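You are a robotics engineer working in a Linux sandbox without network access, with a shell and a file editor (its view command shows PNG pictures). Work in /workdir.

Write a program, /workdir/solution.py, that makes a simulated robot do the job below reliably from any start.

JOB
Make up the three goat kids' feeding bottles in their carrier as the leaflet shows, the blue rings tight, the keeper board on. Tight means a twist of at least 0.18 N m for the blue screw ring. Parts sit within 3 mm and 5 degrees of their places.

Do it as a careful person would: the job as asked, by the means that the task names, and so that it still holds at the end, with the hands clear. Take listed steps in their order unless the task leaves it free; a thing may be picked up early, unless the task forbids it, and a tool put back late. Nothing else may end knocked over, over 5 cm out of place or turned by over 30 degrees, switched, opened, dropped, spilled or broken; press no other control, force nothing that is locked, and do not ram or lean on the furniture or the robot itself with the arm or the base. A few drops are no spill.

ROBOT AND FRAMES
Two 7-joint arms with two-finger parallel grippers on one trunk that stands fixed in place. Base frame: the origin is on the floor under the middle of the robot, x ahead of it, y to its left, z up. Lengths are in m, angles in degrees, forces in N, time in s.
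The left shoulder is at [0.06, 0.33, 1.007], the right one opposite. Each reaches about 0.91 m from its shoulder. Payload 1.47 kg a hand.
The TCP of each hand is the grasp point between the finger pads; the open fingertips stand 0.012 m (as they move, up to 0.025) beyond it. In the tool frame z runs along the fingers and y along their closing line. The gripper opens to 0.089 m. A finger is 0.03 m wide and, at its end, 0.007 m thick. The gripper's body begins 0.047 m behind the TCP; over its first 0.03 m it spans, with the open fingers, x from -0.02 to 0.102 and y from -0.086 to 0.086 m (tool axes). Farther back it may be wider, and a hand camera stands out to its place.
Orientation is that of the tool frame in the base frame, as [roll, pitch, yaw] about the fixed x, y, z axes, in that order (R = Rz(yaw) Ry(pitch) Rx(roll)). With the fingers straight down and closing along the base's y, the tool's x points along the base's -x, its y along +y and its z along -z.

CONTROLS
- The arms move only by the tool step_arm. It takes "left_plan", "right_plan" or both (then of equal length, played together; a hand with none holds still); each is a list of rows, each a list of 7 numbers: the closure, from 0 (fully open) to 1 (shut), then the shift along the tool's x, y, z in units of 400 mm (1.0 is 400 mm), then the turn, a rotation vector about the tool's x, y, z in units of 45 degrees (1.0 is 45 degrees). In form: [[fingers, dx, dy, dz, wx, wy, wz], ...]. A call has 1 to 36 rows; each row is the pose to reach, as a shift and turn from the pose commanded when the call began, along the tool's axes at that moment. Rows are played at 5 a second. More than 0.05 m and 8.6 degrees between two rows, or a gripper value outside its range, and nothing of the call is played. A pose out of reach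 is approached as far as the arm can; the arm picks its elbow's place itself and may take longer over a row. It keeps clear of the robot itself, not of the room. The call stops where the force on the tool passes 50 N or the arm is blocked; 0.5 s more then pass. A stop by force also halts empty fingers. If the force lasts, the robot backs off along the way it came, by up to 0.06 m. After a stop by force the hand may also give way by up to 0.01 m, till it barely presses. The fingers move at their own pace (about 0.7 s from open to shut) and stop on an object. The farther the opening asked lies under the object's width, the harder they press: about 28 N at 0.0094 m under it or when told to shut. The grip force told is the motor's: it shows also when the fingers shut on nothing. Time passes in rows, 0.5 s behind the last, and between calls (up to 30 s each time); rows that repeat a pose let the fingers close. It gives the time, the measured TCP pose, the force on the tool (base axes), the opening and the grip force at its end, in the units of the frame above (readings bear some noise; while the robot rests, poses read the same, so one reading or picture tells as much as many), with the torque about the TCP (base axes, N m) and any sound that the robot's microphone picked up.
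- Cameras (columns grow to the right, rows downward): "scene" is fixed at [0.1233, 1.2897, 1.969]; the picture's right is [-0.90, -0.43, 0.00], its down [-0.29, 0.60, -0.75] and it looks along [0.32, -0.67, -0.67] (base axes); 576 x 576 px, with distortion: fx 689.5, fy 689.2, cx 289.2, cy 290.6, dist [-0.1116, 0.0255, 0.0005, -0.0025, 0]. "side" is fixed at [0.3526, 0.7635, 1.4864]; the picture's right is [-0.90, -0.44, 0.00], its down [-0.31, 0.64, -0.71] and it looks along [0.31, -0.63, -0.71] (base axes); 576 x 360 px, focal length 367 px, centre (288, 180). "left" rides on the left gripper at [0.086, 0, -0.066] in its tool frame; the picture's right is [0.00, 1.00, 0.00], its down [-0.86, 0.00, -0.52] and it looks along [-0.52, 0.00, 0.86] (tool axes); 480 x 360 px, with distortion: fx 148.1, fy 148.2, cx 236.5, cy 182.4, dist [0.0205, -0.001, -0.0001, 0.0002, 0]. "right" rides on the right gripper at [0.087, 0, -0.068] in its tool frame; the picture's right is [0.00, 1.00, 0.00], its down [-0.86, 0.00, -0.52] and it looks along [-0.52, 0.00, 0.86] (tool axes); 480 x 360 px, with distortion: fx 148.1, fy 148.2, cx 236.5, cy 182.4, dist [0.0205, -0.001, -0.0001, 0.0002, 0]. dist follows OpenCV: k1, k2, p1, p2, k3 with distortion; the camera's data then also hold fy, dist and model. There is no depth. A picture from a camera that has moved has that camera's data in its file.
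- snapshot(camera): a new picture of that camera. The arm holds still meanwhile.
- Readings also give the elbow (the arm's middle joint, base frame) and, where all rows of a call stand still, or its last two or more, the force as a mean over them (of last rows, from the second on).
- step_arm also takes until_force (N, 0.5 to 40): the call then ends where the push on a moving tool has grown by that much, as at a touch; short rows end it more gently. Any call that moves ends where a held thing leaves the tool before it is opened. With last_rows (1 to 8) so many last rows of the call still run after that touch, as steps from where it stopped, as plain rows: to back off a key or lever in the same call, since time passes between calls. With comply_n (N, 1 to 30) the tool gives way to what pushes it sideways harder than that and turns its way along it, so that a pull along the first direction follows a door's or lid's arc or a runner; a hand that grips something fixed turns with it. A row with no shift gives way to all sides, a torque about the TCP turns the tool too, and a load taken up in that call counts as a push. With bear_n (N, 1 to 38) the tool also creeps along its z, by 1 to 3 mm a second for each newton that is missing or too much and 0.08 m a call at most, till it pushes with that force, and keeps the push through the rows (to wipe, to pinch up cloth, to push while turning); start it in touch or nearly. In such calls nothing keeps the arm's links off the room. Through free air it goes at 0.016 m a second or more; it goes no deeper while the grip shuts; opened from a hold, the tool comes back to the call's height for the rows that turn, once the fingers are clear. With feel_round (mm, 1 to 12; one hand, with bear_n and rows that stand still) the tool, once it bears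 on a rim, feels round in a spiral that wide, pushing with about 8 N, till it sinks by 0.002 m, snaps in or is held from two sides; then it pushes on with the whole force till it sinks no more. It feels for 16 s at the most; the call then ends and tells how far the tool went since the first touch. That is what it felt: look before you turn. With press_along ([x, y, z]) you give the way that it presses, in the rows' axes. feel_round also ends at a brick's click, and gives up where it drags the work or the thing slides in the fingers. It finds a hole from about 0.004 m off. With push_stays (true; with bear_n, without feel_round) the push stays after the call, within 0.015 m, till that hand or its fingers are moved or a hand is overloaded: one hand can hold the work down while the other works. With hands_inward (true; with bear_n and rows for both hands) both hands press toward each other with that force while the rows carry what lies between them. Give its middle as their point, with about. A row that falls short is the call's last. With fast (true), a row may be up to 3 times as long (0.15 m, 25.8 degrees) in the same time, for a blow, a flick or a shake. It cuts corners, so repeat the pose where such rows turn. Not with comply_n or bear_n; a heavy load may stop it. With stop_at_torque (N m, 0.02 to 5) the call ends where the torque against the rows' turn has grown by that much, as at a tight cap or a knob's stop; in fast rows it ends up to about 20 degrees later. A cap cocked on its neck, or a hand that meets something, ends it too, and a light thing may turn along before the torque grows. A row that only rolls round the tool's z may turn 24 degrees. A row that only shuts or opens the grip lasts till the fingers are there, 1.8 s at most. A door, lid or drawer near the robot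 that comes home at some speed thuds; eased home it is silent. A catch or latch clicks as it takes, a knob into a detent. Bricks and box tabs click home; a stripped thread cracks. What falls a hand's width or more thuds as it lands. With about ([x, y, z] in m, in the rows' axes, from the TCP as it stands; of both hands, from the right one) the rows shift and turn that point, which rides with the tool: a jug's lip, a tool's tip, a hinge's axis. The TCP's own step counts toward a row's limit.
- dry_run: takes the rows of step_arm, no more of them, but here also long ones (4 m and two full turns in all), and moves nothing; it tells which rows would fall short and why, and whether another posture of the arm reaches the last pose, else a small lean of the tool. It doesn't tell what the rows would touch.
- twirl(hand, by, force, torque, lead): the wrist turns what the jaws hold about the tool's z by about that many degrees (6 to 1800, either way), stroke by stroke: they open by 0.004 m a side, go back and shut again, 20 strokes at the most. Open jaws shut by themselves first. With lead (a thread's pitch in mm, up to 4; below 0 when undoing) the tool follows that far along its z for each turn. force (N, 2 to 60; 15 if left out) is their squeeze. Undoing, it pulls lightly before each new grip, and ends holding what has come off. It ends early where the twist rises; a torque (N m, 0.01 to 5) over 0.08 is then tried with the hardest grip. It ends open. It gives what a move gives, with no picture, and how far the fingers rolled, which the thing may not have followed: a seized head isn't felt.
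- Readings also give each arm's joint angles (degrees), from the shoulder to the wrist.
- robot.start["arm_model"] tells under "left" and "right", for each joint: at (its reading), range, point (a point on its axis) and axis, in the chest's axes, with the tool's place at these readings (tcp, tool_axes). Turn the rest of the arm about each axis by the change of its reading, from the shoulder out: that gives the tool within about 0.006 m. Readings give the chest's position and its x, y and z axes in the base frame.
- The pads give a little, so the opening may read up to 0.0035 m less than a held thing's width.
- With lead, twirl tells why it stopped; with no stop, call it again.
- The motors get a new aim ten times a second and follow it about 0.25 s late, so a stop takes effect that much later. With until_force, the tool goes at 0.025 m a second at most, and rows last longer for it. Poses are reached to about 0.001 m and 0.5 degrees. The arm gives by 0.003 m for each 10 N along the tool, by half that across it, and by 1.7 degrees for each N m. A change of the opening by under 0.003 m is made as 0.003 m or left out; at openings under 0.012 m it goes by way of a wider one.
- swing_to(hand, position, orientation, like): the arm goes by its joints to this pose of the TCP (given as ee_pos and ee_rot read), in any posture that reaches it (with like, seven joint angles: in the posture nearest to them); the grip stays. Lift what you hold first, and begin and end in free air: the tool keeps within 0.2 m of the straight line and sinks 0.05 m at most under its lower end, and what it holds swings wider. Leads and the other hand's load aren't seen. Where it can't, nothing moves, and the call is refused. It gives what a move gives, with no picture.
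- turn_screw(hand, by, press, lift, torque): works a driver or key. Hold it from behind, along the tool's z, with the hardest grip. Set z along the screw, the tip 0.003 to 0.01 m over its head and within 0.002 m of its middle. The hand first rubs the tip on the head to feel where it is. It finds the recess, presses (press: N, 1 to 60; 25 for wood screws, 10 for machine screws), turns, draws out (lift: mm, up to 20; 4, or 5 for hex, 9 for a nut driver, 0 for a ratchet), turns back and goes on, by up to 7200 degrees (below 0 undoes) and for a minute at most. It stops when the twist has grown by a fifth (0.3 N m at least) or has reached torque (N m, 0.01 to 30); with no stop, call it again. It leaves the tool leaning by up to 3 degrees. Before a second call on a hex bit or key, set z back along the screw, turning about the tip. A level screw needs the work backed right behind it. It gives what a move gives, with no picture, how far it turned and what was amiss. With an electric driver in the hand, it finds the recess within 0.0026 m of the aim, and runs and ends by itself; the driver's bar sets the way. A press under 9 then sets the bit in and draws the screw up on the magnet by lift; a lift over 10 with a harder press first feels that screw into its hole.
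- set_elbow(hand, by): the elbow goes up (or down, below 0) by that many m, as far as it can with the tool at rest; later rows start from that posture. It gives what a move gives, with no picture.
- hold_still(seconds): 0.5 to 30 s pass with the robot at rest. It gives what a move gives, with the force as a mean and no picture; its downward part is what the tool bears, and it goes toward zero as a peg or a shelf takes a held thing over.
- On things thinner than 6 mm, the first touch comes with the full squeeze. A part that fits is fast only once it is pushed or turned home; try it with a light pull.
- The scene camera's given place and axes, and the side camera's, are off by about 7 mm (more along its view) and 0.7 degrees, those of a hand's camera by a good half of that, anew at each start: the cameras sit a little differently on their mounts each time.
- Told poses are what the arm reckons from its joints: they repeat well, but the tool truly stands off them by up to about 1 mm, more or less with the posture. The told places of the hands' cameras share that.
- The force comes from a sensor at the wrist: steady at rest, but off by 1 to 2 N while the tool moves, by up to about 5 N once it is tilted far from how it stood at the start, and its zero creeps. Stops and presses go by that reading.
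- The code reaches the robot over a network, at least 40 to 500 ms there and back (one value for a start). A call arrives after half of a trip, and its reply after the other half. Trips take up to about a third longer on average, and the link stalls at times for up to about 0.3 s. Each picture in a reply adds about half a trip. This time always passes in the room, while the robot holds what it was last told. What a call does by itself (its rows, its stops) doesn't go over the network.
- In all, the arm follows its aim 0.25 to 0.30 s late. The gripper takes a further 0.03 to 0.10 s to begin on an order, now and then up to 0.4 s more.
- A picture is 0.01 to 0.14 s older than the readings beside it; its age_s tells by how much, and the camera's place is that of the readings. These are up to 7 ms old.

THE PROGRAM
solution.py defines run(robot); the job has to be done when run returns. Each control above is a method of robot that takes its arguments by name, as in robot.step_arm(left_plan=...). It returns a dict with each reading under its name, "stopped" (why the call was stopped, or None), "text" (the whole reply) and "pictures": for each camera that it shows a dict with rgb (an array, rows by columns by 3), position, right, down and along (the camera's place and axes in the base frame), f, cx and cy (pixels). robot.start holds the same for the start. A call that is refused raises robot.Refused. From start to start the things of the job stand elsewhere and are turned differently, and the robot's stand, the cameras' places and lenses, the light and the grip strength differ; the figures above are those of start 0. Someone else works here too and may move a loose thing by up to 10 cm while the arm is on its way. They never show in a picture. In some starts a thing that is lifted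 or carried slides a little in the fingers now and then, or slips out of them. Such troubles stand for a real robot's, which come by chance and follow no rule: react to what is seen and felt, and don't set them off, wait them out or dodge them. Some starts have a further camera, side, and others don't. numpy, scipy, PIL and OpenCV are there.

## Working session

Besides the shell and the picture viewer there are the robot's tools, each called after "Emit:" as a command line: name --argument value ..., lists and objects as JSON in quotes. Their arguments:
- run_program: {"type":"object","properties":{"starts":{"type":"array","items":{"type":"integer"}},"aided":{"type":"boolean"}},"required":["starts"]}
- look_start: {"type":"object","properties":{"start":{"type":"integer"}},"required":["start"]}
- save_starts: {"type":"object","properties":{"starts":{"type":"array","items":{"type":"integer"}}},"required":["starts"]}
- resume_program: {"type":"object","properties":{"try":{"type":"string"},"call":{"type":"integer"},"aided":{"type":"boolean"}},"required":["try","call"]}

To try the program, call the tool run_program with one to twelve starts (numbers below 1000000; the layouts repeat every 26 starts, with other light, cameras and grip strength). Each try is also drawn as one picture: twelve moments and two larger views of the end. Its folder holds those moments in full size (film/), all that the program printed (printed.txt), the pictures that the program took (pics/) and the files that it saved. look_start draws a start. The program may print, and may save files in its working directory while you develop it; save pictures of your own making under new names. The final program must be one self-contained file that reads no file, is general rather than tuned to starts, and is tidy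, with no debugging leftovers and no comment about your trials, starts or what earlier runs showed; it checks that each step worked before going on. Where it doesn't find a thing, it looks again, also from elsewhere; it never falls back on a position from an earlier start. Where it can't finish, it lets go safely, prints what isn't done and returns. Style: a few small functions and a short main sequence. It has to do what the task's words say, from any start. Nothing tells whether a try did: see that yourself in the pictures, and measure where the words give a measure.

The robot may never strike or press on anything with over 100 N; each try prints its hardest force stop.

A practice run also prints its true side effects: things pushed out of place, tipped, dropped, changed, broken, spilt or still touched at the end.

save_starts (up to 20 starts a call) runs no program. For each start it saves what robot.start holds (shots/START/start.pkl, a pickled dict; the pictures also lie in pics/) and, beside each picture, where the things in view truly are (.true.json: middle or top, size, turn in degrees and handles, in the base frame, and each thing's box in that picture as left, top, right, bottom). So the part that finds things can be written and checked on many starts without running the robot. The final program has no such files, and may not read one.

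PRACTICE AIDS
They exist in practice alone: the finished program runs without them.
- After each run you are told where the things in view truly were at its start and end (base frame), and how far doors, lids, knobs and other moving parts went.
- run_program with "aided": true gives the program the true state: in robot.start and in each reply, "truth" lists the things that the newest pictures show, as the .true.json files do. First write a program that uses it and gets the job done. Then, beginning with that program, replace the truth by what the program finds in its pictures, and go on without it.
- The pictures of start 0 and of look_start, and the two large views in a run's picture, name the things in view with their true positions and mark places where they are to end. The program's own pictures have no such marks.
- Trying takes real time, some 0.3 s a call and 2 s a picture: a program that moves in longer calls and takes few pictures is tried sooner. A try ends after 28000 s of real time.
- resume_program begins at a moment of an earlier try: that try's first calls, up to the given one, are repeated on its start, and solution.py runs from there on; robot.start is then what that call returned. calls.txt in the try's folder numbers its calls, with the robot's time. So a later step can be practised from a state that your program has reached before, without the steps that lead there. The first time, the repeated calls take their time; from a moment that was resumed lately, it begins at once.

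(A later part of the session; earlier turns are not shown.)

```bash
cd /workdir; python3 -c "
from PIL import Image, ImageDraw
for k,rng in enumerate([range(0,9),range(9,18),range(18,26)]):
    M=Image.new('RGB',(576*3,576*3))
    for j,i in enumerate(rng):
        im=Image.open(f'shots/{i}/pics/000_scene.png').convert('RGB'); ImageDraw.Draw(im).text((5,5),str(i),fill=(255,0,0))
        M.paste(im,(576*(j%3),576*(j//3)))
    M.save(f'tmp/m{k}.png')
"
python3 - <<'E'
import json,pickle,glob
for i in range(26):
    d=pickle.load(open(f'/workdir/shots/{i}/start.pkl','rb'))
    th={}
    for f in glob.glob(f'/workdir/shots/{i}/pics/*.true.json'):
        for t in json.load(open(f))['things']:
            th[(t['name'],tuple(t['centre']))]=t
    print(i,list(d['pictures']),d['left_ee_pos'],d['right_ee_pos'],d['chest position'],d['pictures']['scene']['position'], d['pictures']['left']['f'],d['pictures']['right']['f'])
    for k in sorted(th): t=th[k]; print('    ',t['name'],t['centre'],t['size'],t['yaw'],t['foot_top_z'])
E
```

```text
0 ['scene', 'right', 'left', 'side'] [0.3606, 0.1537, 1.1062] [0.4242, -0.1837, 1.0285] [0.0001, -0.0001, 1.0071] [0.1233 1.2897 1.969 ] 148.1 148.1
     blue screw ring [0.776, -0.054, 0.751] [0.044, 0.044, 0.022] -4.0 [0.74, 0.762]
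     blue screw ring [0.795, -0.155, 0.751] [0.044, 0.044, 0.022] -22.0 [0.74, 0.762]
     blue screw ring [0.844, -0.05, 0.751] [0.044, 0.044, 0.022] 24.0 [0.74, 0.762]
     dark keeper board [0.592, 0.185, 0.746] [0.284, 0.059, 0.012] -101.0 [0.74, 0.752]
     red rubber teat [0.695, -0.215, 0.764] [0.035, 0.035, 0.048] -81.0 [0.74, 0.788]
     red rubber teat [0.714, -0.063, 0.764] [0.035, 0.035, 0.048] -65.0 [0.74, 0.788]
     red rubber teat [0.728, -0.139, 0.764] [0.035, 0.035, 0.048] -98.0 [0.74, 0.788]
     square feeding bottle [0.555, 0.38, 0.799] [0.052, 0.052, 0.118] -103.0 [0.74, 0.858]
     square feeding bottle [0.565, 0.515, 0.799] [0.052, 0.052, 0.118] -71.0 [0.74, 0.858]
     square feeding bottle [0.718, 0.391, 0.799] [0.052, 0.052, 0.118] -105.0 [0.74, 0.858]
     wooden bottle carrier [0.729, 0.137, 0.807] [0.284, 0.078, 0.135] -87.0 [0.74, 0.875]
     yellow flow valve [0.568, -0.014, 0.751] [0.035, 0.035, 0.023] -116.0 [0.74, 0.763]
     yellow flow valve [0.605, -0.1, 0.751] [0.035, 0.035, 0.023] -87.0 [0.74, 0.763]
     yellow flow valve [0.619, -0.166, 0.751] [0.035, 0.035, 0.023] -71.0 [0.74, 0.763]
1 ['scene', 'right', 'left', 'side'] [0.4422, 0.1367, 1.0107] [0.427, -0.1798, 1.023] [-0.0, -0.0001, 1.0069] [0.4206 0.6386 1.6333] 148.1 148.1
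     blue screw ring [0.741, -0.251, 0.751] [0.044, 0.044, 0.022] -7.0 [0.74, 0.762]
     blue screw ring [0.764, -0.061, 0.751] [0.044, 0.044, 0.022] 30.0 [0.74, 0.762]
     blue screw ring [0.866, -0.152, 0.751] [0.044, 0.044, 0.022] 3.0 [0.74, 0.762]
     dark keeper board [0.571, 0.125, 0.746] [0.284, 0.059, 0.012] -83.0 [0.74, 0.752]
     red rubber teat [0.655, -0.191, 0.764] [0.035, 0.035, 0.048] -92.0 [0.74, 0.788]
     red rubber teat [0.668, -0.068, 0.764] [0.035, 0.035, 0.048] -86.0 [0.74, 0.788]
     red rubber teat [0.739, -0.176, 0.764] [0.035, 0.035, 0.048] -96.0 [0.74, 0.788]
     square feeding bottle [0.625, 0.331, 0.799] [0.052, 0.052, 0.118] -77.0 [0.74, 0.858]
     square feeding bottle [0.661, 0.528, 0.799] [0.052, 0.052, 0.118] -60.0 [0.74, 0.858]
     square feeding bottle [0.746, 0.366, 0.799] [0.052, 0.052, 0.118] -94.0 [0.74, 0.858]
     wooden bottle carrier [0.75, 0.152, 0.807] [0.284, 0.078, 0.135] -97.0 [0.74, 0.875]
     yellow flow valve [0.582, -0.092, 0.751] [0.035, 0.035, 0.023] -123.0 [0.74, 0.763]
     yellow flow valve [0.586, -0.217, 0.751] [0.035, 0.035, 0.023] -80.0 [0.74, 0.763]
     yellow flow valve [0.652, -0.133, 0.751] [0.035, 0.035, 0.023] -82.0 [0.74, 0.763]
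2 ['scene', 'right', 'left', 'side'] [0.4265, 0.1804, 1.0277] [0.4131, -0.2081, 1.0658] [-0.0001, 0.0, 1.0071] [ 0.5365 -0.4117  1.7054] 148.1 148.1
     blue screw ring [0.745, -0.251, 0.751] [0.044, 0.044, 0.022] -7.0 [0.74, 0.762]
     blue screw ring [0.771, -0.039, 0.751] [0.044, 0.044, 0.022] 25.0 [0.74, 0.762]
     blue screw ring [0.808, -0.112, 0.751] [0.044, 0.044, 0.022] -25.0 [0.74, 0.762]
     dark keeper board [0.6, 0.196, 0.746] [0.284, 0.059, 0.012] -94.0 [0.74, 0.752]
     red rubber teat [0.647, -0.029, 0.764] [0.035, 0.035, 0.048] -117.0 [0.74, 0.788]
     red rubber teat [0.649, -0.231, 0.764] [0.035, 0.035, 0.048] -76.0 [0.74, 0.788]
     red rubber teat [0.735, -0.141, 0.764] [0.035, 0.035, 0.048] -120.0 [0.74, 0.788]
     square feeding bottle [0.606, 0.53, 0.799] [0.052, 0.052, 0.118] -59.0 [0.74, 0.858]
     square feeding bottle [0.625, 0.412, 0.799] [0.052, 0.052, 0.118] -93.0 [0.74, 0.858]
     square feeding bottle [0.74, 0.467, 0.799] [0.052, 0.052, 0.118] -81.0 [0.74, 0.858]
     wooden bottle carrier [0.717, 0.18, 0.807] [0.284, 0.078, 0.135] -90.0 [0.74, 0.875]
     yellow flow valve [0.558, -0.113, 0.751] [0.035, 0.035, 0.023] -87.0 [0.74, 0.763]
     yellow flow valve [0.573, -0.028, 0.751] [0.035, 0.035, 0.023] -105.0 [0.74, 0.763]
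     yellow flow valve [0.668, -0.096, 0.751] [0.035, 0.035, 0.023] -92.0 [0.74, 0.763]
3 ['scene', 'right', 'left', 'side'] [0.4181, 0.1978, 1.0196] [0.4021, -0.2285, 1.0791] [0.0001, -0.0, 1.0069] [ 0.3739 -0.5378  1.4753] 148.1 148.1
     blue screw ring [0.745, -0.079, 0.751] [0.044, 0.044, 0.022] 28.0 [0.74, 0.762]
     blue screw ring [0.832, -0.025, 0.751] [0.044, 0.044, 0.022] 34.0 [0.74, 0.762]
     blue screw ring [0.88, -0.106, 0.751] [0.044, 0.044, 0.022] 23.0 [0.74, 0.762]
     dark keeper board [0.586, 0.122, 0.746] [0.284, 0.059, 0.012] -89.0 [0.74, 0.752]
     red rubber teat [0.649, -0.064, 0.764] [0.035, 0.035, 0.048] -100.0 [0.74, 0.788]
     red rubber teat [0.683, -0.224, 0.764] [0.035, 0.035, 0.048] -77.0 [0.74, 0.788]
     red rubber teat [0.745, -0.164, 0.764] [0.035, 0.035, 0.048] -108.0 [0.74, 0.788]
     square feeding bottle [0.617, 0.328, 0.799] [0.052, 0.052, 0.118] -79.0 [0.74, 0.858]
     square feeding bottle [0.697, 0.531, 0.799] [0.052, 0.052, 0.118] -89.0 [0.74, 0.858]
     square feeding bottle [0.708, 0.397, 0.799] [0.052, 0.052, 0.118] -98.0 [0.74, 0.858]
     wooden bottle carrier [0.729, 0.147, 0.807] [0.284, 0.078, 0.135] -85.0 [0.74, 0.875]
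     yellow flow valve [0.556, -0.063, 0.751] [0.035, 0.035, 0.023] -68.0 [0.74, 0.763]
     yellow flow valve [0.567, -0.132, 0.751] [0.035, 0.035, 0.023] -82.0 [0.74, 0.763]
     yellow flow valve [0.621, -0.193, 0.751] [0.035, 0.035, 0.023] -117.0 [0.74, 0.763]
4 ['scene', 'right', 'left', 'side'] [0.4379, 0.1518, 1.0564] [0.397, -0.238, 1.0513] [0.0001, -0.0, 1.007] [0.3079 0.7529 1.5278] 148.1 148.1
     blue screw ring [0.767, -0.209, 0.751] [0.044, 0.044, 0.022] -6.0 [0.74, 0.762]
     blue screw ring [0.779, -0.077, 0.751] [0.044, 0.044, 0.022] 4.0 [0.74, 0.762]
     blue screw ring [0.87, -0.115, 0.751] [0.044, 0.044, 0.022] -9.0 [0.74, 0.762]
     dark keeper board [0.576, 0.116, 0.746] [0.284, 0.059, 0.012] -83.0 [0.74, 0.752]
     red rubber teat [0.657, -0.24, 0.764] [0.035, 0.035, 0.048] -115.0 [0.74, 0.788]
     red rubber teat [0.706, -0.142, 0.764] [0.035, 0.035, 0.048] -99.0 [0.74, 0.788]
     red rubber teat [0.716, -0.035, 0.764] [0.035, 0.035, 0.048] -90.0 [0.74, 0.788]
     square feeding bottle [0.575, 0.397, 0.799] [0.052, 0.052, 0.118] -63.0 [0.74, 0.858]
     square feeding bottle [0.605, 0.524, 0.799] [0.052, 0.052, 0.118] -97.0 [0.74, 0.858]
     square feeding bottle [0.681, 0.415, 0.799] [0.052, 0.052, 0.118] -85.0 [0.74, 0.858]
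     wooden bottle carrier [0.725, 0.176, 0.807] [0.284, 0.078, 0.135] -77.0 [0.74, 0.875]
     yellow flow valve [0.564, -0.092, 0.751] [0.035, 0.035, 0.023] -83.0 [0.74, 0.763]
     yellow flow valve [0.584, -0.206, 0.751] [0.035, 0.035, 0.023] -96.0 [0.74, 0.763]
     yellow flow valve [0.662, -0.081, 0.751] [0.035, 0.035, 0.023] -76.0 [0.74, 0.763]
5 ['scene', 'right', 'left', 'side'] [0.4252, 0.1815, 1.0284] [0.4335, -0.1638, 1.0162] [0.0001, -0.0001, 1.007] [0.4101 0.7703 1.5657] 148.1 148.1
     blue screw ring [0.739, -0.065, 0.751] [0.044, 0.044, 0.022] -30.0 [0.74, 0.762]
     blue screw ring [0.845, -0.101, 0.751] [0.044, 0.044, 0.022] 16.0 [0.74, 0.762]
     blue screw ring [0.892, -0.181, 0.751] [0.044, 0.044, 0.022] -30.0 [0.74, 0.762]
     dark keeper board [0.574, 0.183, 0.746] [0.284, 0.059, 0.012] -99.0 [0.74, 0.752]
     red rubber teat [0.556, -0.007, 0.764] [0.035, 0.035, 0.048] -112.0 [0.74, 0.788]
     red rubber teat [0.654, -0.043, 0.764] [0.035, 0.035, 0.048] -95.0 [0.74, 0.788]
     red rubber teat [0.742, -0.19, 0.764] [0.035, 0.035, 0.048] -60.0 [0.74, 0.788]
     square feeding bottle [0.549, 0.409, 0.799] [0.052, 0.052, 0.118] -82.0 [0.74, 0.858]
     square feeding bottle [0.632, 0.501, 0.799] [0.052, 0.052, 0.118] -76.0 [0.74, 0.858]
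     square feeding bottle [0.742, 0.449, 0.799] [0.052, 0.052, 0.118] -51.0 [0.74, 0.858]
     wooden bottle carrier [0.71, 0.15, 0.807] [0.284, 0.078, 0.135] -84.0 [0.74, 0.875]
     yellow flow valve [0.567, -0.163, 0.751] [0.035, 0.035, 0.023] -55.0 [0.74, 0.763]
     yellow flow valve [0.593, -0.066, 0.751] [0.035, 0.035, 0.023] -101.0 [0.74, 0.763]
     yellow flow valve [0.644, -0.123, 0.751] [0.035, 0.035, 0.023] -99.0 [0.74, 0.763]
6 ['scene', 'right', 'left', 'side'] [0.4876, 0.1176, 1.045] [0.3568, -0.1624, 1.0962] [0.0001, -0.0002, 1.0069] [0.2505 0.6741 1.5309] 148.1 148.1
     blue screw ring [0.755, -0.123, 0.751] [0.044, 0.044, 0.022] 38.0 [0.74, 0.762]
     blue screw ring [0.785, 0.059, 0.751] [0.044, 0.044, 0.022] -25.0 [0.74, 0.762]
     blue screw ring [0.864, -0.139, 0.751] [0.044, 0.044, 0.022] -29.0 [0.74, 0.762]
     dark keeper board [0.58, 0.137, 0.746] [0.284, 0.059, 0.012] -100.0 [0.74, 0.752]
     red rubber teat [0.663, -0.134, 0.764] [0.035, 0.035, 0.048] -98.0 [0.74, 0.788]
     red rubber teat [0.664, -0.069, 0.764] [0.035, 0.035, 0.048] -90.0 [0.74, 0.788]
     red rubber teat [0.676, -0.204, 0.764] [0.035, 0.035, 0.048] -99.0 [0.74, 0.788]
     square feeding bottle [0.591, 0.489, 0.799] [0.052, 0.052, 0.118] -87.0 [0.74, 0.858]
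     square feeding bottle [0.616, 0.381, 0.799] [0.052, 0.052, 0.118] -53.0 [0.74, 0.858]
     square feeding bottle [0.728, 0.442, 0.799] [0.052, 0.052, 0.118] -108.0 [0.74, 0.858]
     wooden bottle carrier [0.691, 0.117, 0.807] [0.284, 0.078, 0.135] -90.0 [0.74, 0.875]
     yellow flow valve [0.554, -0.114, 0.751] [0.035, 0.035, 0.023] -86.0 [0.74, 0.763]
     yellow flow valve [0.571, -0.177, 0.751] [0.035, 0.035, 0.023] -112.0 [0.74, 0.763]
     yellow flow valve [0.596, -0.048, 0.751] [0.035, 0.035, 0.023] -97.0 [0.74, 0.763]
7 ['scene', 'right', 'left', 'side'] [0.444, 0.1298, 1.0455] [0.4428, -0.2486, 1.0467] [0.0001, -0.0, 1.0071] [0.3428 1.1392 1.5378] 148.1 148.1
     blue screw ring [0.751, -0.173, 0.751] [0.044, 0.044, 0.022] 28.0 [0.74, 0.762]
     blue screw ring [0.767, -0.058, 0.751] [0.044, 0.044, 0.022] -24.0 [0.74, 0.762]
     blue screw ring [0.854, -0.086, 0.751] [0.044, 0.044, 0.022] 14.0 [0.74, 0.762]
     dark keeper board [0.579, 0.138, 0.746] [0.284, 0.059, 0.012] -90.0 [0.74, 0.752]
     red rubber teat [0.658, -0.2, 0.764] [0.035, 0.035, 0.048] -116.0 [0.74, 0.788]
     red rubber teat [0.669, -0.044, 0.764] [0.035, 0.035, 0.048] -93.0 [0.74, 0.788]
     red rubber teat [0.67, -0.138, 0.764] [0.035, 0.035, 0.048] -68.0 [0.74, 0.788]
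     square feeding bottle [0.561, 0.449, 0.799] [0.052, 0.052, 0.118] -107.0 [0.74, 0.858]
     square feeding bottle [0.611, 0.343, 0.799] [0.052, 0.052, 0.118] -83.0 [0.74, 0.858]
     square feeding bottle [0.67, 0.468, 0.799] [0.052, 0.052, 0.118] -94.0 [0.74, 0.858]
     wooden bottle carrier [0.742, 0.172, 0.807] [0.284, 0.078, 0.135] -107.0 [0.74, 0.875]
     yellow flow valve [0.555, -0.108, 0.751] [0.035, 0.035, 0.023] -97.0 [0.74, 0.763]
     yellow flow valve [0.572, -0.042, 0.751] [0.035, 0.035, 0.023] -91.0 [0.74, 0.763]
     yellow flow valve [0.591, -0.245, 0.751] [0.035, 0.035, 0.023] -90.0 [0.74, 0.763]
8 ['scene', 'right', 'left', 'side'] [0.3774, 0.1049, 1.0638] [0.3645, -0.1433, 1.0876] [-0.0001, -0.0001, 1.007] [0.3166 0.5733 1.6416] 148.1 148.1
     blue screw ring [0.75, -0.201, 0.751] [0.044, 0.044, 0.022] 30.0 [0.74, 0.762]
     blue screw ring [0.755, -0.101, 0.751] [0.044, 0.044, 0.022] 22.0 [0.74, 0.762]
     blue screw ring [0.855, -0.129, 0.751] [0.044, 0.044, 0.022] -1.0 [0.74, 0.762]
     dark keeper board [0.571, 0.169, 0.746] [0.284, 0.059, 0.012] -84.0 [0.74, 0.752]
     red rubber teat [0.669, -0.124, 0.764] [0.035, 0.035, 0.048] -90.0 [0.74, 0.788]
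     red rubber teat [0.681, -0.22, 0.764] [0.035, 0.035, 0.048] -55.0 [0.74, 0.788]
     red rubber teat [0.689, -0.069, 0.764] [0.035, 0.035, 0.048] -91.0 [0.74, 0.788]
     square feeding bottle [0.572, 0.382, 0.799] [0.052, 0.052, 0.118] -108.0 [0.74, 0.858]
     square feeding bottle [0.603, 0.51, 0.799] [0.052, 0.052, 0.118] -123.0 [0.74, 0.858]
     square feeding bottle [0.772, 0.429, 0.799] [0.052, 0.052, 0.118] -109.0 [0.74, 0.858]
     wooden bottle carrier [0.71, 0.151, 0.807] [0.284, 0.078, 0.135] -99.0 [0.74, 0.875]
     yellow flow valve [0.565, -0.02, 0.751] [0.035, 0.035, 0.023] -73.0 [0.74, 0.763]
     yellow flow valve [0.585, -0.243, 0.751] [0.035, 0.035, 0.023] -122.0 [0.74, 0.763]
     yellow flow valve [0.589, -0.131, 0.751] [0.035, 0.035, 0.023] -127.0 [0.74, 0.763]
9 ['scene', 'right', 'left', 'side'] [0.4206, 0.1929, 1.0789] [0.4336, -0.1622, 1.0225] [-0.0, -0.0001, 1.007] [0.424  0.8091 1.4017] 148.1 148.1
     blue screw ring [0.768, -0.037, 0.751] [0.044, 0.044, 0.022] -3.0 [0.74, 0.762]
     blue screw ring [0.793, -0.123, 0.751] [0.044, 0.044, 0.022] 27.0 [0.74, 0.762]
     blue screw ring [0.795, -0.212, 0.751] [0.044, 0.044, 0.022] 28.0 [0.74, 0.762]
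     dark keeper board [0.614, 0.187, 0.746] [0.284, 0.059, 0.012] -91.0 [0.74, 0.752]
     red rubber teat [0.646, -0.116, 0.764] [0.035, 0.035, 0.048] -96.0 [0.74, 0.788]
     red rubber teat [0.706, -0.076, 0.764] [0.035, 0.035, 0.048] -113.0 [0.74, 0.788]
     red rubber teat [0.719, -0.148, 0.764] [0.035, 0.035, 0.048] -94.0 [0.74, 0.788]
     square feeding bottle [0.583, 0.481, 0.799] [0.052, 0.052, 0.118] -98.0 [0.74, 0.858]
     square feeding bottle [0.588, 0.381, 0.799] [0.052, 0.052, 0.118] -75.0 [0.74, 0.858]
     square feeding bottle [0.693, 0.405, 0.799] [0.052, 0.052, 0.118] -59.0 [0.74, 0.858]
     wooden bottle carrier [0.73, 0.18, 0.807] [0.284, 0.078, 0.135] -82.0 [0.74, 0.875]
     yellow flow valve [0.543, -0.15, 0.751] [0.035, 0.035, 0.023] -89.0 [0.74, 0.763]
     yellow flow valve [0.605, -0.044, 0.751] [0.035, 0.035, 0.023] -83.0 [0.74, 0.763]
     yellow flow valve [0.67, -0.237, 0.751] [0.035, 0.035, 0.023] -75.0 [0.74, 0.763]
10 ['scene', 'right', 'left', 'side'] [0.3682, 0.1327, 1.0878] [0.4466, -0.2092, 1.005] [-0.0, 0.0002, 1.007] [0.4438 0.6528 1.5944] 148.1 148.1
     blue screw ring [0.736, -0.038, 0.751] [0.044, 0.044, 0.022] 4.0 [0.74, 0.762]
     blue screw ring [0.76, -0.242, 0.751] [0.044, 0.044, 0.022] 28.0 [0.74, 0.762]
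     blue screw ring [0.802, -0.135, 0.751] [0.044, 0.044, 0.022] -12.0 [0.74, 0.762]
     dark keeper board [0.553, 0.147, 0.746] [0.284, 0.059, 0.012] -90.0 [0.74, 0.752]
     red rubber teat [0.642, 0.008, 0.764] [0.035, 0.035, 0.048] -92.0 [0.74, 0.788]
     red rubber teat [0.674, -0.098, 0.764] [0.035, 0.035, 0.048] -116.0 [0.74, 0.788]
     red rubber teat [0.683, -0.163, 0.764] [0.035, 0.035, 0.048] -62.0 [0.74, 0.788]
     square feeding bottle [0.587, 0.495, 0.799] [0.052, 0.052, 0.118] -107.0 [0.74, 0.858]
     square feeding bottle [0.597, 0.4, 0.799] [0.052, 0.052, 0.118] -82.0 [0.74, 0.858]
     square feeding bottle [0.807, 0.397, 0.799] [0.052, 0.052, 0.118] -71.0 [0.74, 0.858]
     wooden bottle carrier [0.711, 0.188, 0.807] [0.284, 0.078, 0.135] -96.0 [0.74, 0.875]
     yellow flow valve [0.553, -0.173, 0.751] [0.035, 0.035, 0.023] -110.0 [0.74, 0.763]
     yellow flow valve [0.555, -0.058, 0.751] [0.035, 0.035, 0.023] -70.0 [0.74, 0.763]
< truncated lines 165-227 >
...ue screw ring [0.76, -0.073, 0.751] [0.044, 0.044, 0.022] -24.0 [0.74, 0.762]
     blue screw ring [0.767, -0.252, 0.751] [0.044, 0.044, 0.022] -5.0 [0.74, 0.762]
     blue screw ring [0.834, -0.176, 0.751] [0.044, 0.044, 0.022] 5.0 [0.74, 0.762]
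     dark keeper board [0.557, 0.202, 0.746] [0.284, 0.059, 0.012] -87.0 [0.74, 0.752]
     red rubber teat [0.59, 0.004, 0.764] [0.035, 0.035, 0.048] -73.0 [0.74, 0.788]
     red rubber teat [0.683, -0.21, 0.764] [0.035, 0.035, 0.048] -99.0 [0.74, 0.788]
     red rubber teat [0.692, -0.137, 0.764] [0.035, 0.035, 0.048] -109.0 [0.74, 0.788]
     square feeding bottle [0.573, 0.406, 0.799] [0.052, 0.052, 0.118] -80.0 [0.74, 0.858]
     square feeding bottle [0.652, 0.506, 0.799] [0.052, 0.052, 0.118] -98.0 [0.74, 0.858]
     square feeding bottle [0.793, 0.393, 0.799] [0.052, 0.052, 0.118] -101.0 [0.74, 0.858]
     wooden bottle carrier [0.723, 0.135, 0.807] [0.284, 0.078, 0.135] -69.0 [0.74, 0.875]
     yellow flow valve [0.596, -0.067, 0.751] [0.035, 0.035, 0.023] -70.0 [0.74, 0.763]
     yellow flow valve [0.618, -0.13, 0.751] [0.035, 0.035, 0.023] -63.0 [0.74, 0.763]
     yellow flow valve [0.676, -0.071, 0.751] [0.035, 0.035, 0.023] -82.0 [0.74, 0.763]
16 ['scene', 'right', 'left', 'side'] [0.4405, 0.1431, 1.0548] [0.3627, -0.148, 1.1005] [-0.0001, -0.0001, 1.007] [0.3469 0.8413 1.357 ] 148.1 148.1
     blue screw ring [0.753, -0.061, 0.751] [0.044, 0.044, 0.022] -17.0 [0.74, 0.762]
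     blue screw ring [0.783, -0.227, 0.751] [0.044, 0.044, 0.022] -5.0 [0.74, 0.762]
     blue screw ring [0.79, 0.01, 0.751] [0.044, 0.044, 0.022] -7.0 [0.74, 0.762]
     dark keeper board [0.583, 0.124, 0.746] [0.284, 0.059, 0.012] -86.0 [0.74, 0.752]
     red rubber teat [0.666, -0.069, 0.764] [0.035, 0.035, 0.048] -71.0 [0.74, 0.788]
     red rubber teat [0.695, -0.141, 0.764] [0.035, 0.035, 0.048] -105.0 [0.74, 0.788]
     red rubber teat [0.704, -0.214, 0.764] [0.035, 0.035, 0.048] -90.0 [0.74, 0.788]
     square feeding bottle [0.597, 0.407, 0.799] [0.052, 0.052, 0.118] -78.0 [0.74, 0.858]
     square feeding bottle [0.6, 0.493, 0.799] [0.052, 0.052, 0.118] -89.0 [0.74, 0.858]
     square feeding bottle [0.68, 0.397, 0.799] [0.052, 0.052, 0.118] -111.0 [0.74, 0.858]
     wooden bottle carrier [0.689, 0.142, 0.807] [0.284, 0.078, 0.135] -88.0 [0.74, 0.875]
     yellow flow valve [0.548, -0.133, 0.751] [0.035, 0.035, 0.023] -96.0 [0.74, 0.763]
     yellow flow valve [0.56, -0.063, 0.751] [0.035, 0.035, 0.023] -114.0 [0.74, 0.763]
     yellow flow valve [0.63, -0.254, 0.751] [0.035, 0.035, 0.023] -106.0 [0.74, 0.763]
17 ['scene', 'right', 'left', 'side'] [0.3605, 0.1533, 1.103] [0.3457, -0.1839, 1.1017] [0.0001, 0.0, 1.007] [0.3843 0.6849 1.6335] 148.1 148.1
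     blue screw ring [0.751, -0.061, 0.751] [0.044, 0.044, 0.022] -12.0 [0.74, 0.762]
     blue screw ring [0.826, -0.215, 0.751] [0.044, 0.044, 0.022] 5.0 [0.74, 0.762]
     blue screw ring [0.84, -0.125, 0.751] [0.044, 0.044, 0.022] 37.0 [0.74, 0.762]
     dark keeper board [0.563, 0.14, 0.746] [0.284, 0.059, 0.012] -96.0 [0.74, 0.752]
     red rubber teat [0.665, -0.026, 0.764] [0.035, 0.035, 0.048] -68.0 [0.74, 0.788]
     red rubber teat [0.693, -0.23, 0.764] [0.035, 0.035, 0.048] -100.0 [0.74, 0.788]
     red rubber teat [0.732, -0.16, 0.764] [0.035, 0.035, 0.048] -107.0 [0.74, 0.788]
     square feeding bottle [0.563, 0.41, 0.799] [0.052, 0.052, 0.118] -79.0 [0.74, 0.858]
     square feeding bottle [0.724, 0.411, 0.799] [0.052, 0.052, 0.118] -81.0 [0.74, 0.858]
     square feeding bottle [0.732, 0.538, 0.799] [0.052, 0.052, 0.118] -101.0 [0.74, 0.858]
     wooden bottle carrier [0.735, 0.159, 0.807] [0.284, 0.078, 0.135] -83.0 [0.74, 0.875]
     yellow flow valve [0.576, -0.133, 0.751] [0.035, 0.035, 0.023] -107.0 [0.74, 0.763]
     yellow flow valve [0.591, -0.248, 0.751] [0.035, 0.035, 0.023] -80.0 [0.74, 0.763]
     yellow flow valve [0.665, -0.111, 0.751] [0.035, 0.035, 0.023] -92.0 [0.74, 0.763]
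18 ['scene', 'right', 'left', 'side'] [0.4451, 0.1261, 1.0582] [0.4031, -0.227, 1.0867] [0.0, 0.0001, 1.0072] [0.3857 0.6195 1.6668] 148.1 148.1
     blue screw ring [0.761, -0.082, 0.751] [0.044, 0.044, 0.022] -5.0 [0.74, 0.762]
     blue screw ring [0.84, -0.138, 0.751] [0.044, 0.044, 0.022] 8.0 [0.74, 0.762]
     blue screw ring [0.855, -0.214, 0.751] [0.044, 0.044, 0.022] -2.0 [0.74, 0.762]
     dark keeper board [0.571, 0.168, 0.746] [0.284, 0.059, 0.012] -80.0 [0.74, 0.752]
     red rubber teat [0.648, -0.066, 0.764] [0.035, 0.035, 0.048] -111.0 [0.74, 0.788]
     red rubber teat [0.678, -0.133, 0.764] [0.035, 0.035, 0.048] -97.0 [0.74, 0.788]
     red rubber teat [0.725, -0.25, 0.764] [0.035, 0.035, 0.048] -89.0 [0.74, 0.788]
     square feeding bottle [0.562, 0.378, 0.799] [0.052, 0.052, 0.118] -98.0 [0.74, 0.858]
     square feeding bottle [0.641, 0.533, 0.799] [0.052, 0.052, 0.118] -71.0 [0.74, 0.858]
     square feeding bottle [0.713, 0.391, 0.799] [0.052, 0.052, 0.118] -75.0 [0.74, 0.858]
     wooden bottle carrier [0.718, 0.147, 0.807] [0.284, 0.078, 0.135] -103.0 [0.74, 0.875]
     yellow flow valve [0.568, -0.041, 0.751] [0.035, 0.035, 0.023] -77.0 [0.74, 0.763]
     yellow flow valve [0.58, -0.131, 0.751] [0.035, 0.035, 0.023] -93.0 [0.74, 0.763]
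     yellow flow valve [0.641, -0.262, 0.751] [0.035, 0.035, 0.023] -86.0 [0.74, 0.763]
19 ['scene', 'right', 'left', 'side'] [0.3553, 0.1655, 1.1078] [0.4311, -0.2366, 1.0605] [0.0001, -0.0, 1.007] [0.4284 0.9207 1.8899] 148.1 148.1
     blue screw ring [0.767, 0.001, 0.751] [0.044, 0.044, 0.022] 9.0 [0.74, 0.762]
     blue screw ring [0.83, -0.066, 0.751] [0.044, 0.044, 0.022] 0.0 [0.74, 0.762]
     blue screw ring [0.901, -0.115, 0.751] [0.044, 0.044, 0.022] 17.0 [0.74, 0.762]
     dark keeper board [0.596, 0.186, 0.746] [0.284, 0.059, 0.012] -84.0 [0.74, 0.752]
     red rubber teat [0.611, -0.009, 0.764] [0.035, 0.035, 0.048] -62.0 [0.74, 0.788]
     red rubber teat [0.724, -0.098, 0.764] [0.035, 0.035, 0.048] -94.0 [0.74, 0.788]
     red rubber teat [0.768, -0.242, 0.764] [0.035, 0.035, 0.048] -70.0 [0.74, 0.788]
     square feeding bottle [0.55, 0.399, 0.799] [0.052, 0.052, 0.118] -87.0 [0.74, 0.858]
     square feeding bottle [0.66, 0.529, 0.799] [0.052, 0.052, 0.118] -110.0 [0.74, 0.858]
     square feeding bottle [0.72, 0.386, 0.799] [0.052, 0.052, 0.118] -91.0 [0.74, 0.858]
     wooden bottle carrier [0.705, 0.191, 0.807] [0.284, 0.078, 0.135] -90.0 [0.74, 0.875]
     yellow flow valve [0.59, -0.207, 0.751] [0.035, 0.035, 0.023] -59.0 [0.74, 0.763]
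     yellow flow valve [0.651, -0.078, 0.751] [0.035, 0.035, 0.023] -72.0 [0.74, 0.763]
     yellow flow valve [0.654, -0.171, 0.751] [0.035, 0.035, 0.023] -67.0 [0.74, 0.763]
20 ['scene', 'right', 'left', 'side'] [0.3709, 0.1251, 1.086] [0.4026, -0.2282, 1.0588] [-0.0, -0.0001, 1.0071] [ 0.4961 -0.8887  1.6394] 148.1 148.1
     blue screw ring [0.734, -0.242, 0.751] [0.044, 0.044, 0.022] 6.0 [0.74, 0.762]
     blue screw ring [0.756, -0.07, 0.751] [0.044, 0.044, 0.022] -5.0 [0.74, 0.762]
     blue screw ring [0.804, -0.004, 0.751] [0.044, 0.044, 0.022] -9.0 [0.74, 0.762]
     dark keeper board [0.576, 0.141, 0.746] [0.284, 0.059, 0.012] -91.0 [0.74, 0.752]
     red rubber teat [0.666, -0.15, 0.764] [0.035, 0.035, 0.048] -102.0 [0.74, 0.788]
     red rubber teat [0.673, -0.069, 0.764] [0.035, 0.035, 0.048] -100.0 [0.74, 0.788]
     red rubber teat [0.728, -0.165, 0.764] [0.035, 0.035, 0.048] -86.0 [0.74, 0.788]
     square feeding bottle [0.573, 0.497, 0.799] [0.052, 0.052, 0.118] -101.0 [0.74, 0.858]
     square feeding bottle [0.606, 0.36, 0.799] [0.052, 0.052, 0.118] -74.0 [0.74, 0.858]
     square feeding bottle [0.715, 0.381, 0.799] [0.052, 0.052, 0.118] -54.0 [0.74, 0.858]
     wooden bottle carrier [0.675, 0.158, 0.807] [0.284, 0.078, 0.135] -89.0 [0.74, 0.875]
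     yellow flow valve [0.547, -0.136, 0.751] [0.035, 0.035, 0.023] -108.0 [0.74, 0.763]
     yellow flow valve [0.565, -0.064, 0.751] [0.035, 0.035, 0.023] -78.0 [0.74, 0.763]
     yellow flow valve [0.606, -0.168, 0.751] [0.035, 0.035, 0.023] -90.0 [0.74, 0.763]
21 ['scene', 'right', 'left', 'side'] [0.43, 0.1711, 1.0326] [0.4352, -0.2261, 1.1001] [0.0001, -0.0, 1.0069] [0.3357 0.8546 1.3934] 148.1 148.1
     blue screw ring [0.767, -0.103, 0.751] [0.044, 0.044, 0.022] 7.0 [0.74, 0.762]
     blue screw ring [0.81, -0.019, 0.751] [0.044, 0.044, 0.022] -15.0 [0.74, 0.762]
     blue screw ring [0.856, -0.22, 0.751] [0.044, 0.044, 0.022] 22.0 [0.74, 0.762]
     dark keeper board [0.572, 0.15, 0.746] [0.284, 0.059, 0.012] -86.0 [0.74, 0.752]
     red rubber teat [0.681, -0.04, 0.764] [0.035, 0.035, 0.048] -105.0 [0.74, 0.788]
     red rubber teat [0.703, -0.234, 0.764] [0.035, 0.035, 0.048] -58.0 [0.74, 0.788]
     red rubber teat [0.709, -0.129, 0.764] [0.035, 0.035, 0.048] -94.0 [0.74, 0.788]
     square feeding bottle [0.561, 0.369, 0.799] [0.052, 0.052, 0.118] -98.0 [0.74, 0.858]
     square feeding bottle [0.63, 0.53, 0.799] [0.052, 0.052, 0.118] -85.0 [0.74, 0.858]
     square feeding bottle [0.642, 0.436, 0.799] [0.052, 0.052, 0.118] -66.0 [0.74, 0.858]
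     wooden bottle carrier [0.691, 0.148, 0.807] [0.284, 0.078, 0.135] -87.0 [0.74, 0.875]
     yellow flow valve [0.569, -0.069, 0.751] [0.035, 0.035, 0.023] -104.0 [0.74, 0.763]
     yellow flow valve [0.577, -0.165, 0.751] [0.035, 0.035, 0.023] -96.0 [0.74, 0.763]
     yellow flow valve [0.648, -0.11, 0.751] [0.035, 0.035, 0.023] -101.0 [0.74, 0.763]
22 ['scene', 'right', 'left', 'side'] [0.4281, 0.1762, 1.0208] [0.4106, -0.213, 1.0518] [0.0, -0.0001, 1.007] [ 0.3768 -0.3879  1.5911] 148.1 148.1
     blue screw ring [0.747, -0.083, 0.751] [0.044, 0.044, 0.022] -16.0 [0.74, 0.762]
     blue screw ring [0.781, -0.168, 0.751] [0.044, 0.044, 0.022] -26.0 [0.74, 0.762]
     blue screw ring [0.858, -0.081, 0.751] [0.044, 0.044, 0.022] 29.0 [0.74, 0.762]
     dark keeper board [0.589, 0.177, 0.746] [0.284, 0.059, 0.012] -89.0 [0.74, 0.752]
     red rubber teat [0.652, -0.073, 0.764] [0.035, 0.035, 0.048] -82.0 [0.74, 0.788]
     red rubber teat [0.666, -0.132, 0.764] [0.035, 0.035, 0.048] -75.0 [0.74, 0.788]
     red rubber teat [0.687, -0.214, 0.764] [0.035, 0.035, 0.048] -120.0 [0.74, 0.788]
     square feeding bottle [0.596, 0.453, 0.799] [0.052, 0.052, 0.118] -63.0 [0.74, 0.858]
     square feeding bottle [0.683, 0.345, 0.799] [0.052, 0.052, 0.118] -88.0 [0.74, 0.858]
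     square feeding bottle [0.731, 0.452, 0.799] [0.052, 0.052, 0.118] -58.0 [0.74, 0.858]
     wooden bottle carrier [0.729, 0.139, 0.807] [0.284, 0.078, 0.135] -68.0 [0.74, 0.875]
     yellow flow valve [0.553, -0.144, 0.751] [0.035, 0.035, 0.023] -116.0 [0.74, 0.763]
     yellow flow valve [0.586, -0.054, 0.751] [0.035, 0.035, 0.023] -106.0 [0.74, 0.763]
     yellow flow valve [0.592, -0.239, 0.751] [0.035, 0.035, 0.023] -100.0 [0.74, 0.763]
23 ['scene', 'right', 'left', 'side'] [0.3793, 0.0967, 1.0948] [0.4293, -0.1732, 1.0055] [-0.0, -0.0001, 1.0067] [0.266  1.1504 1.54  ] 148.1 148.1
     blue screw ring [0.769, -0.088, 0.751] [0.044, 0.044, 0.022] -4.0 [0.74, 0.762]
     blue screw ring [0.777, -0.161, 0.751] [0.044, 0.044, 0.022] 26.0 [0.74, 0.762]
     blue screw ring [0.858, -0.164, 0.751] [0.044, 0.044, 0.022] -14.0 [0.74, 0.762]
     dark keeper board [0.557, 0.188, 0.746] [0.284, 0.059, 0.012] -93.0 [0.74, 0.752]
     red rubber teat [0.677, -0.251, 0.764] [0.035, 0.035, 0.048] -96.0 [0.74, 0.788]
     red rubber teat [0.685, -0.071, 0.764] [0.035, 0.035, 0.048] -97.0 [0.74, 0.788]
     red rubber teat [0.692, -0.138, 0.764] [0.035, 0.035, 0.048] -89.0 [0.74, 0.788]
     square feeding bottle [0.559, 0.391, 0.799] [0.052, 0.052, 0.118] -101.0 [0.74, 0.858]
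     square feeding bottle [0.57, 0.523, 0.799] [0.052, 0.052, 0.118] -60.0 [0.74, 0.858]
     square feeding bottle [0.694, 0.409, 0.799] [0.052, 0.052, 0.118] -83.0 [0.74, 0.858]
     wooden bottle carrier [0.707, 0.144, 0.807] [0.284, 0.078, 0.135] -80.0 [0.74, 0.875]
     yellow flow valve [0.547, -0.113, 0.751] [0.035, 0.035, 0.023] -123.0 [0.74, 0.763]
     yellow flow valve [0.57, 0.004, 0.751] [0.035, 0.035, 0.023] -77.0 [0.74, 0.763]
     yellow flow valve [0.618, -0.112, 0.751] [0.035, 0.035, 0.023] -67.0 [0.74, 0.763]
24 ['scene', 'right', 'left', 'side'] [0.3617, 0.1504, 1.1067] [0.3973, -0.2377, 1.0608] [-0.0, -0.0001, 1.0071] [ 0.5632 -0.4313  1.6925] 148.1 148.1
     blue screw ring [0.758, -0.229, 0.751] [0.044, 0.044, 0.022] -26.0 [0.74, 0.762]
     blue screw ring [0.797, 0.018, 0.751] [0.044, 0.044, 0.022] -18.0 [0.74, 0.762]
     blue screw ring [0.867, -0.116, 0.751] [0.044, 0.044, 0.022] -25.0 [0.74, 0.762]
     dark keeper board [0.573, 0.193, 0.746] [0.284, 0.059, 0.012] -89.0 [0.74, 0.752]
     red rubber teat [0.654, -0.248, 0.764] [0.035, 0.035, 0.048] -98.0 [0.74, 0.788]
     red rubber teat [0.682, -0.116, 0.764] [0.035, 0.035, 0.048] -63.0 [0.74, 0.788]
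     red rubber teat [0.704, -0.045, 0.764] [0.035, 0.035, 0.048] -108.0 [0.74, 0.788]
     square feeding bottle [0.549, 0.39, 0.799] [0.052, 0.052, 0.118] -91.0 [0.74, 0.858]
     square feeding bottle [0.729, 0.52, 0.799] [0.052, 0.052, 0.118] -89.0 [0.74, 0.858]
     square feeding bottle [0.806, 0.309, 0.799] [0.052, 0.052, 0.118] -97.0 [0.74, 0.858]
     wooden bottle carrier [0.699, 0.167, 0.807] [0.284, 0.078, 0.135] -85.0 [0.74, 0.875]
     yellow flow valve [0.553, -0.112, 0.751] [0.035, 0.035, 0.023] -99.0 [0.74, 0.763]
     yellow flow valve [0.559, -0.213, 0.751] [0.035, 0.035, 0.023] -74.0 [0.74, 0.763]
     yellow flow valve [0.577, -0.054, 0.751] [0.035, 0.035, 0.023] -87.0 [0.74, 0.763]
25 ['scene', 'right', 'left', 'side'] [0.3762, 0.1083, 1.1045] [0.34, -0.6161, 1.0796] [-0.0001, 0.0001, 1.0069] [ 0.5808 -0.8157  1.741 ] 148.1 148.1
     blue screw ring [0.75, -0.072, 0.751] [0.044, 0.044, 0.022] -10.0 [0.74, 0.762]
     blue screw ring [0.778, -0.171, 0.751] [0.044, 0.044, 0.022] -19.0 [0.74, 0.762]
     blue screw ring [0.847, -0.091, 0.751] [0.044, 0.044, 0.022] -22.0 [0.74, 0.762]
     dark keeper board [0.569, 0.179, 0.746] [0.284, 0.059, 0.012] -87.0 [0.74, 0.752]
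     red rubber teat [0.649, -0.118, 0.764] [0.035, 0.035, 0.048] -97.0 [0.74, 0.788]
     red rubber teat [0.666, -0.039, 0.764] [0.035, 0.035, 0.048] -54.0 [0.74, 0.788]
     red rubber teat [0.762, -0.244, 0.764] [0.035, 0.035, 0.048] -79.0 [0.74, 0.788]
     square feeding bottle [0.568, 0.4, 0.799] [0.052, 0.052, 0.118] -86.0 [0.74, 0.858]
     square feeding bottle [0.656, 0.525, 0.799] [0.052, 0.052, 0.118] -79.0 [0.74, 0.858]
     square feeding bottle [0.674, 0.388, 0.799] [0.052, 0.052, 0.118] -54.0 [0.74, 0.858]
     wooden bottle carrier [0.695, 0.15, 0.807] [0.284, 0.078, 0.135] -94.0 [0.74, 0.875]
     yellow flow valve [0.587, -0.121, 0.751] [0.035, 0.035, 0.023] -94.0 [0.74, 0.763]
     yellow flow valve [0.587, -0.033, 0.751] [0.035, 0.035, 0.023] -57.0 [0.74, 0.763]
     yellow flow valve [0.683, -0.181, 0.751] [0.035, 0.035, 0.023] -106.0 [0.74, 0.763]
```

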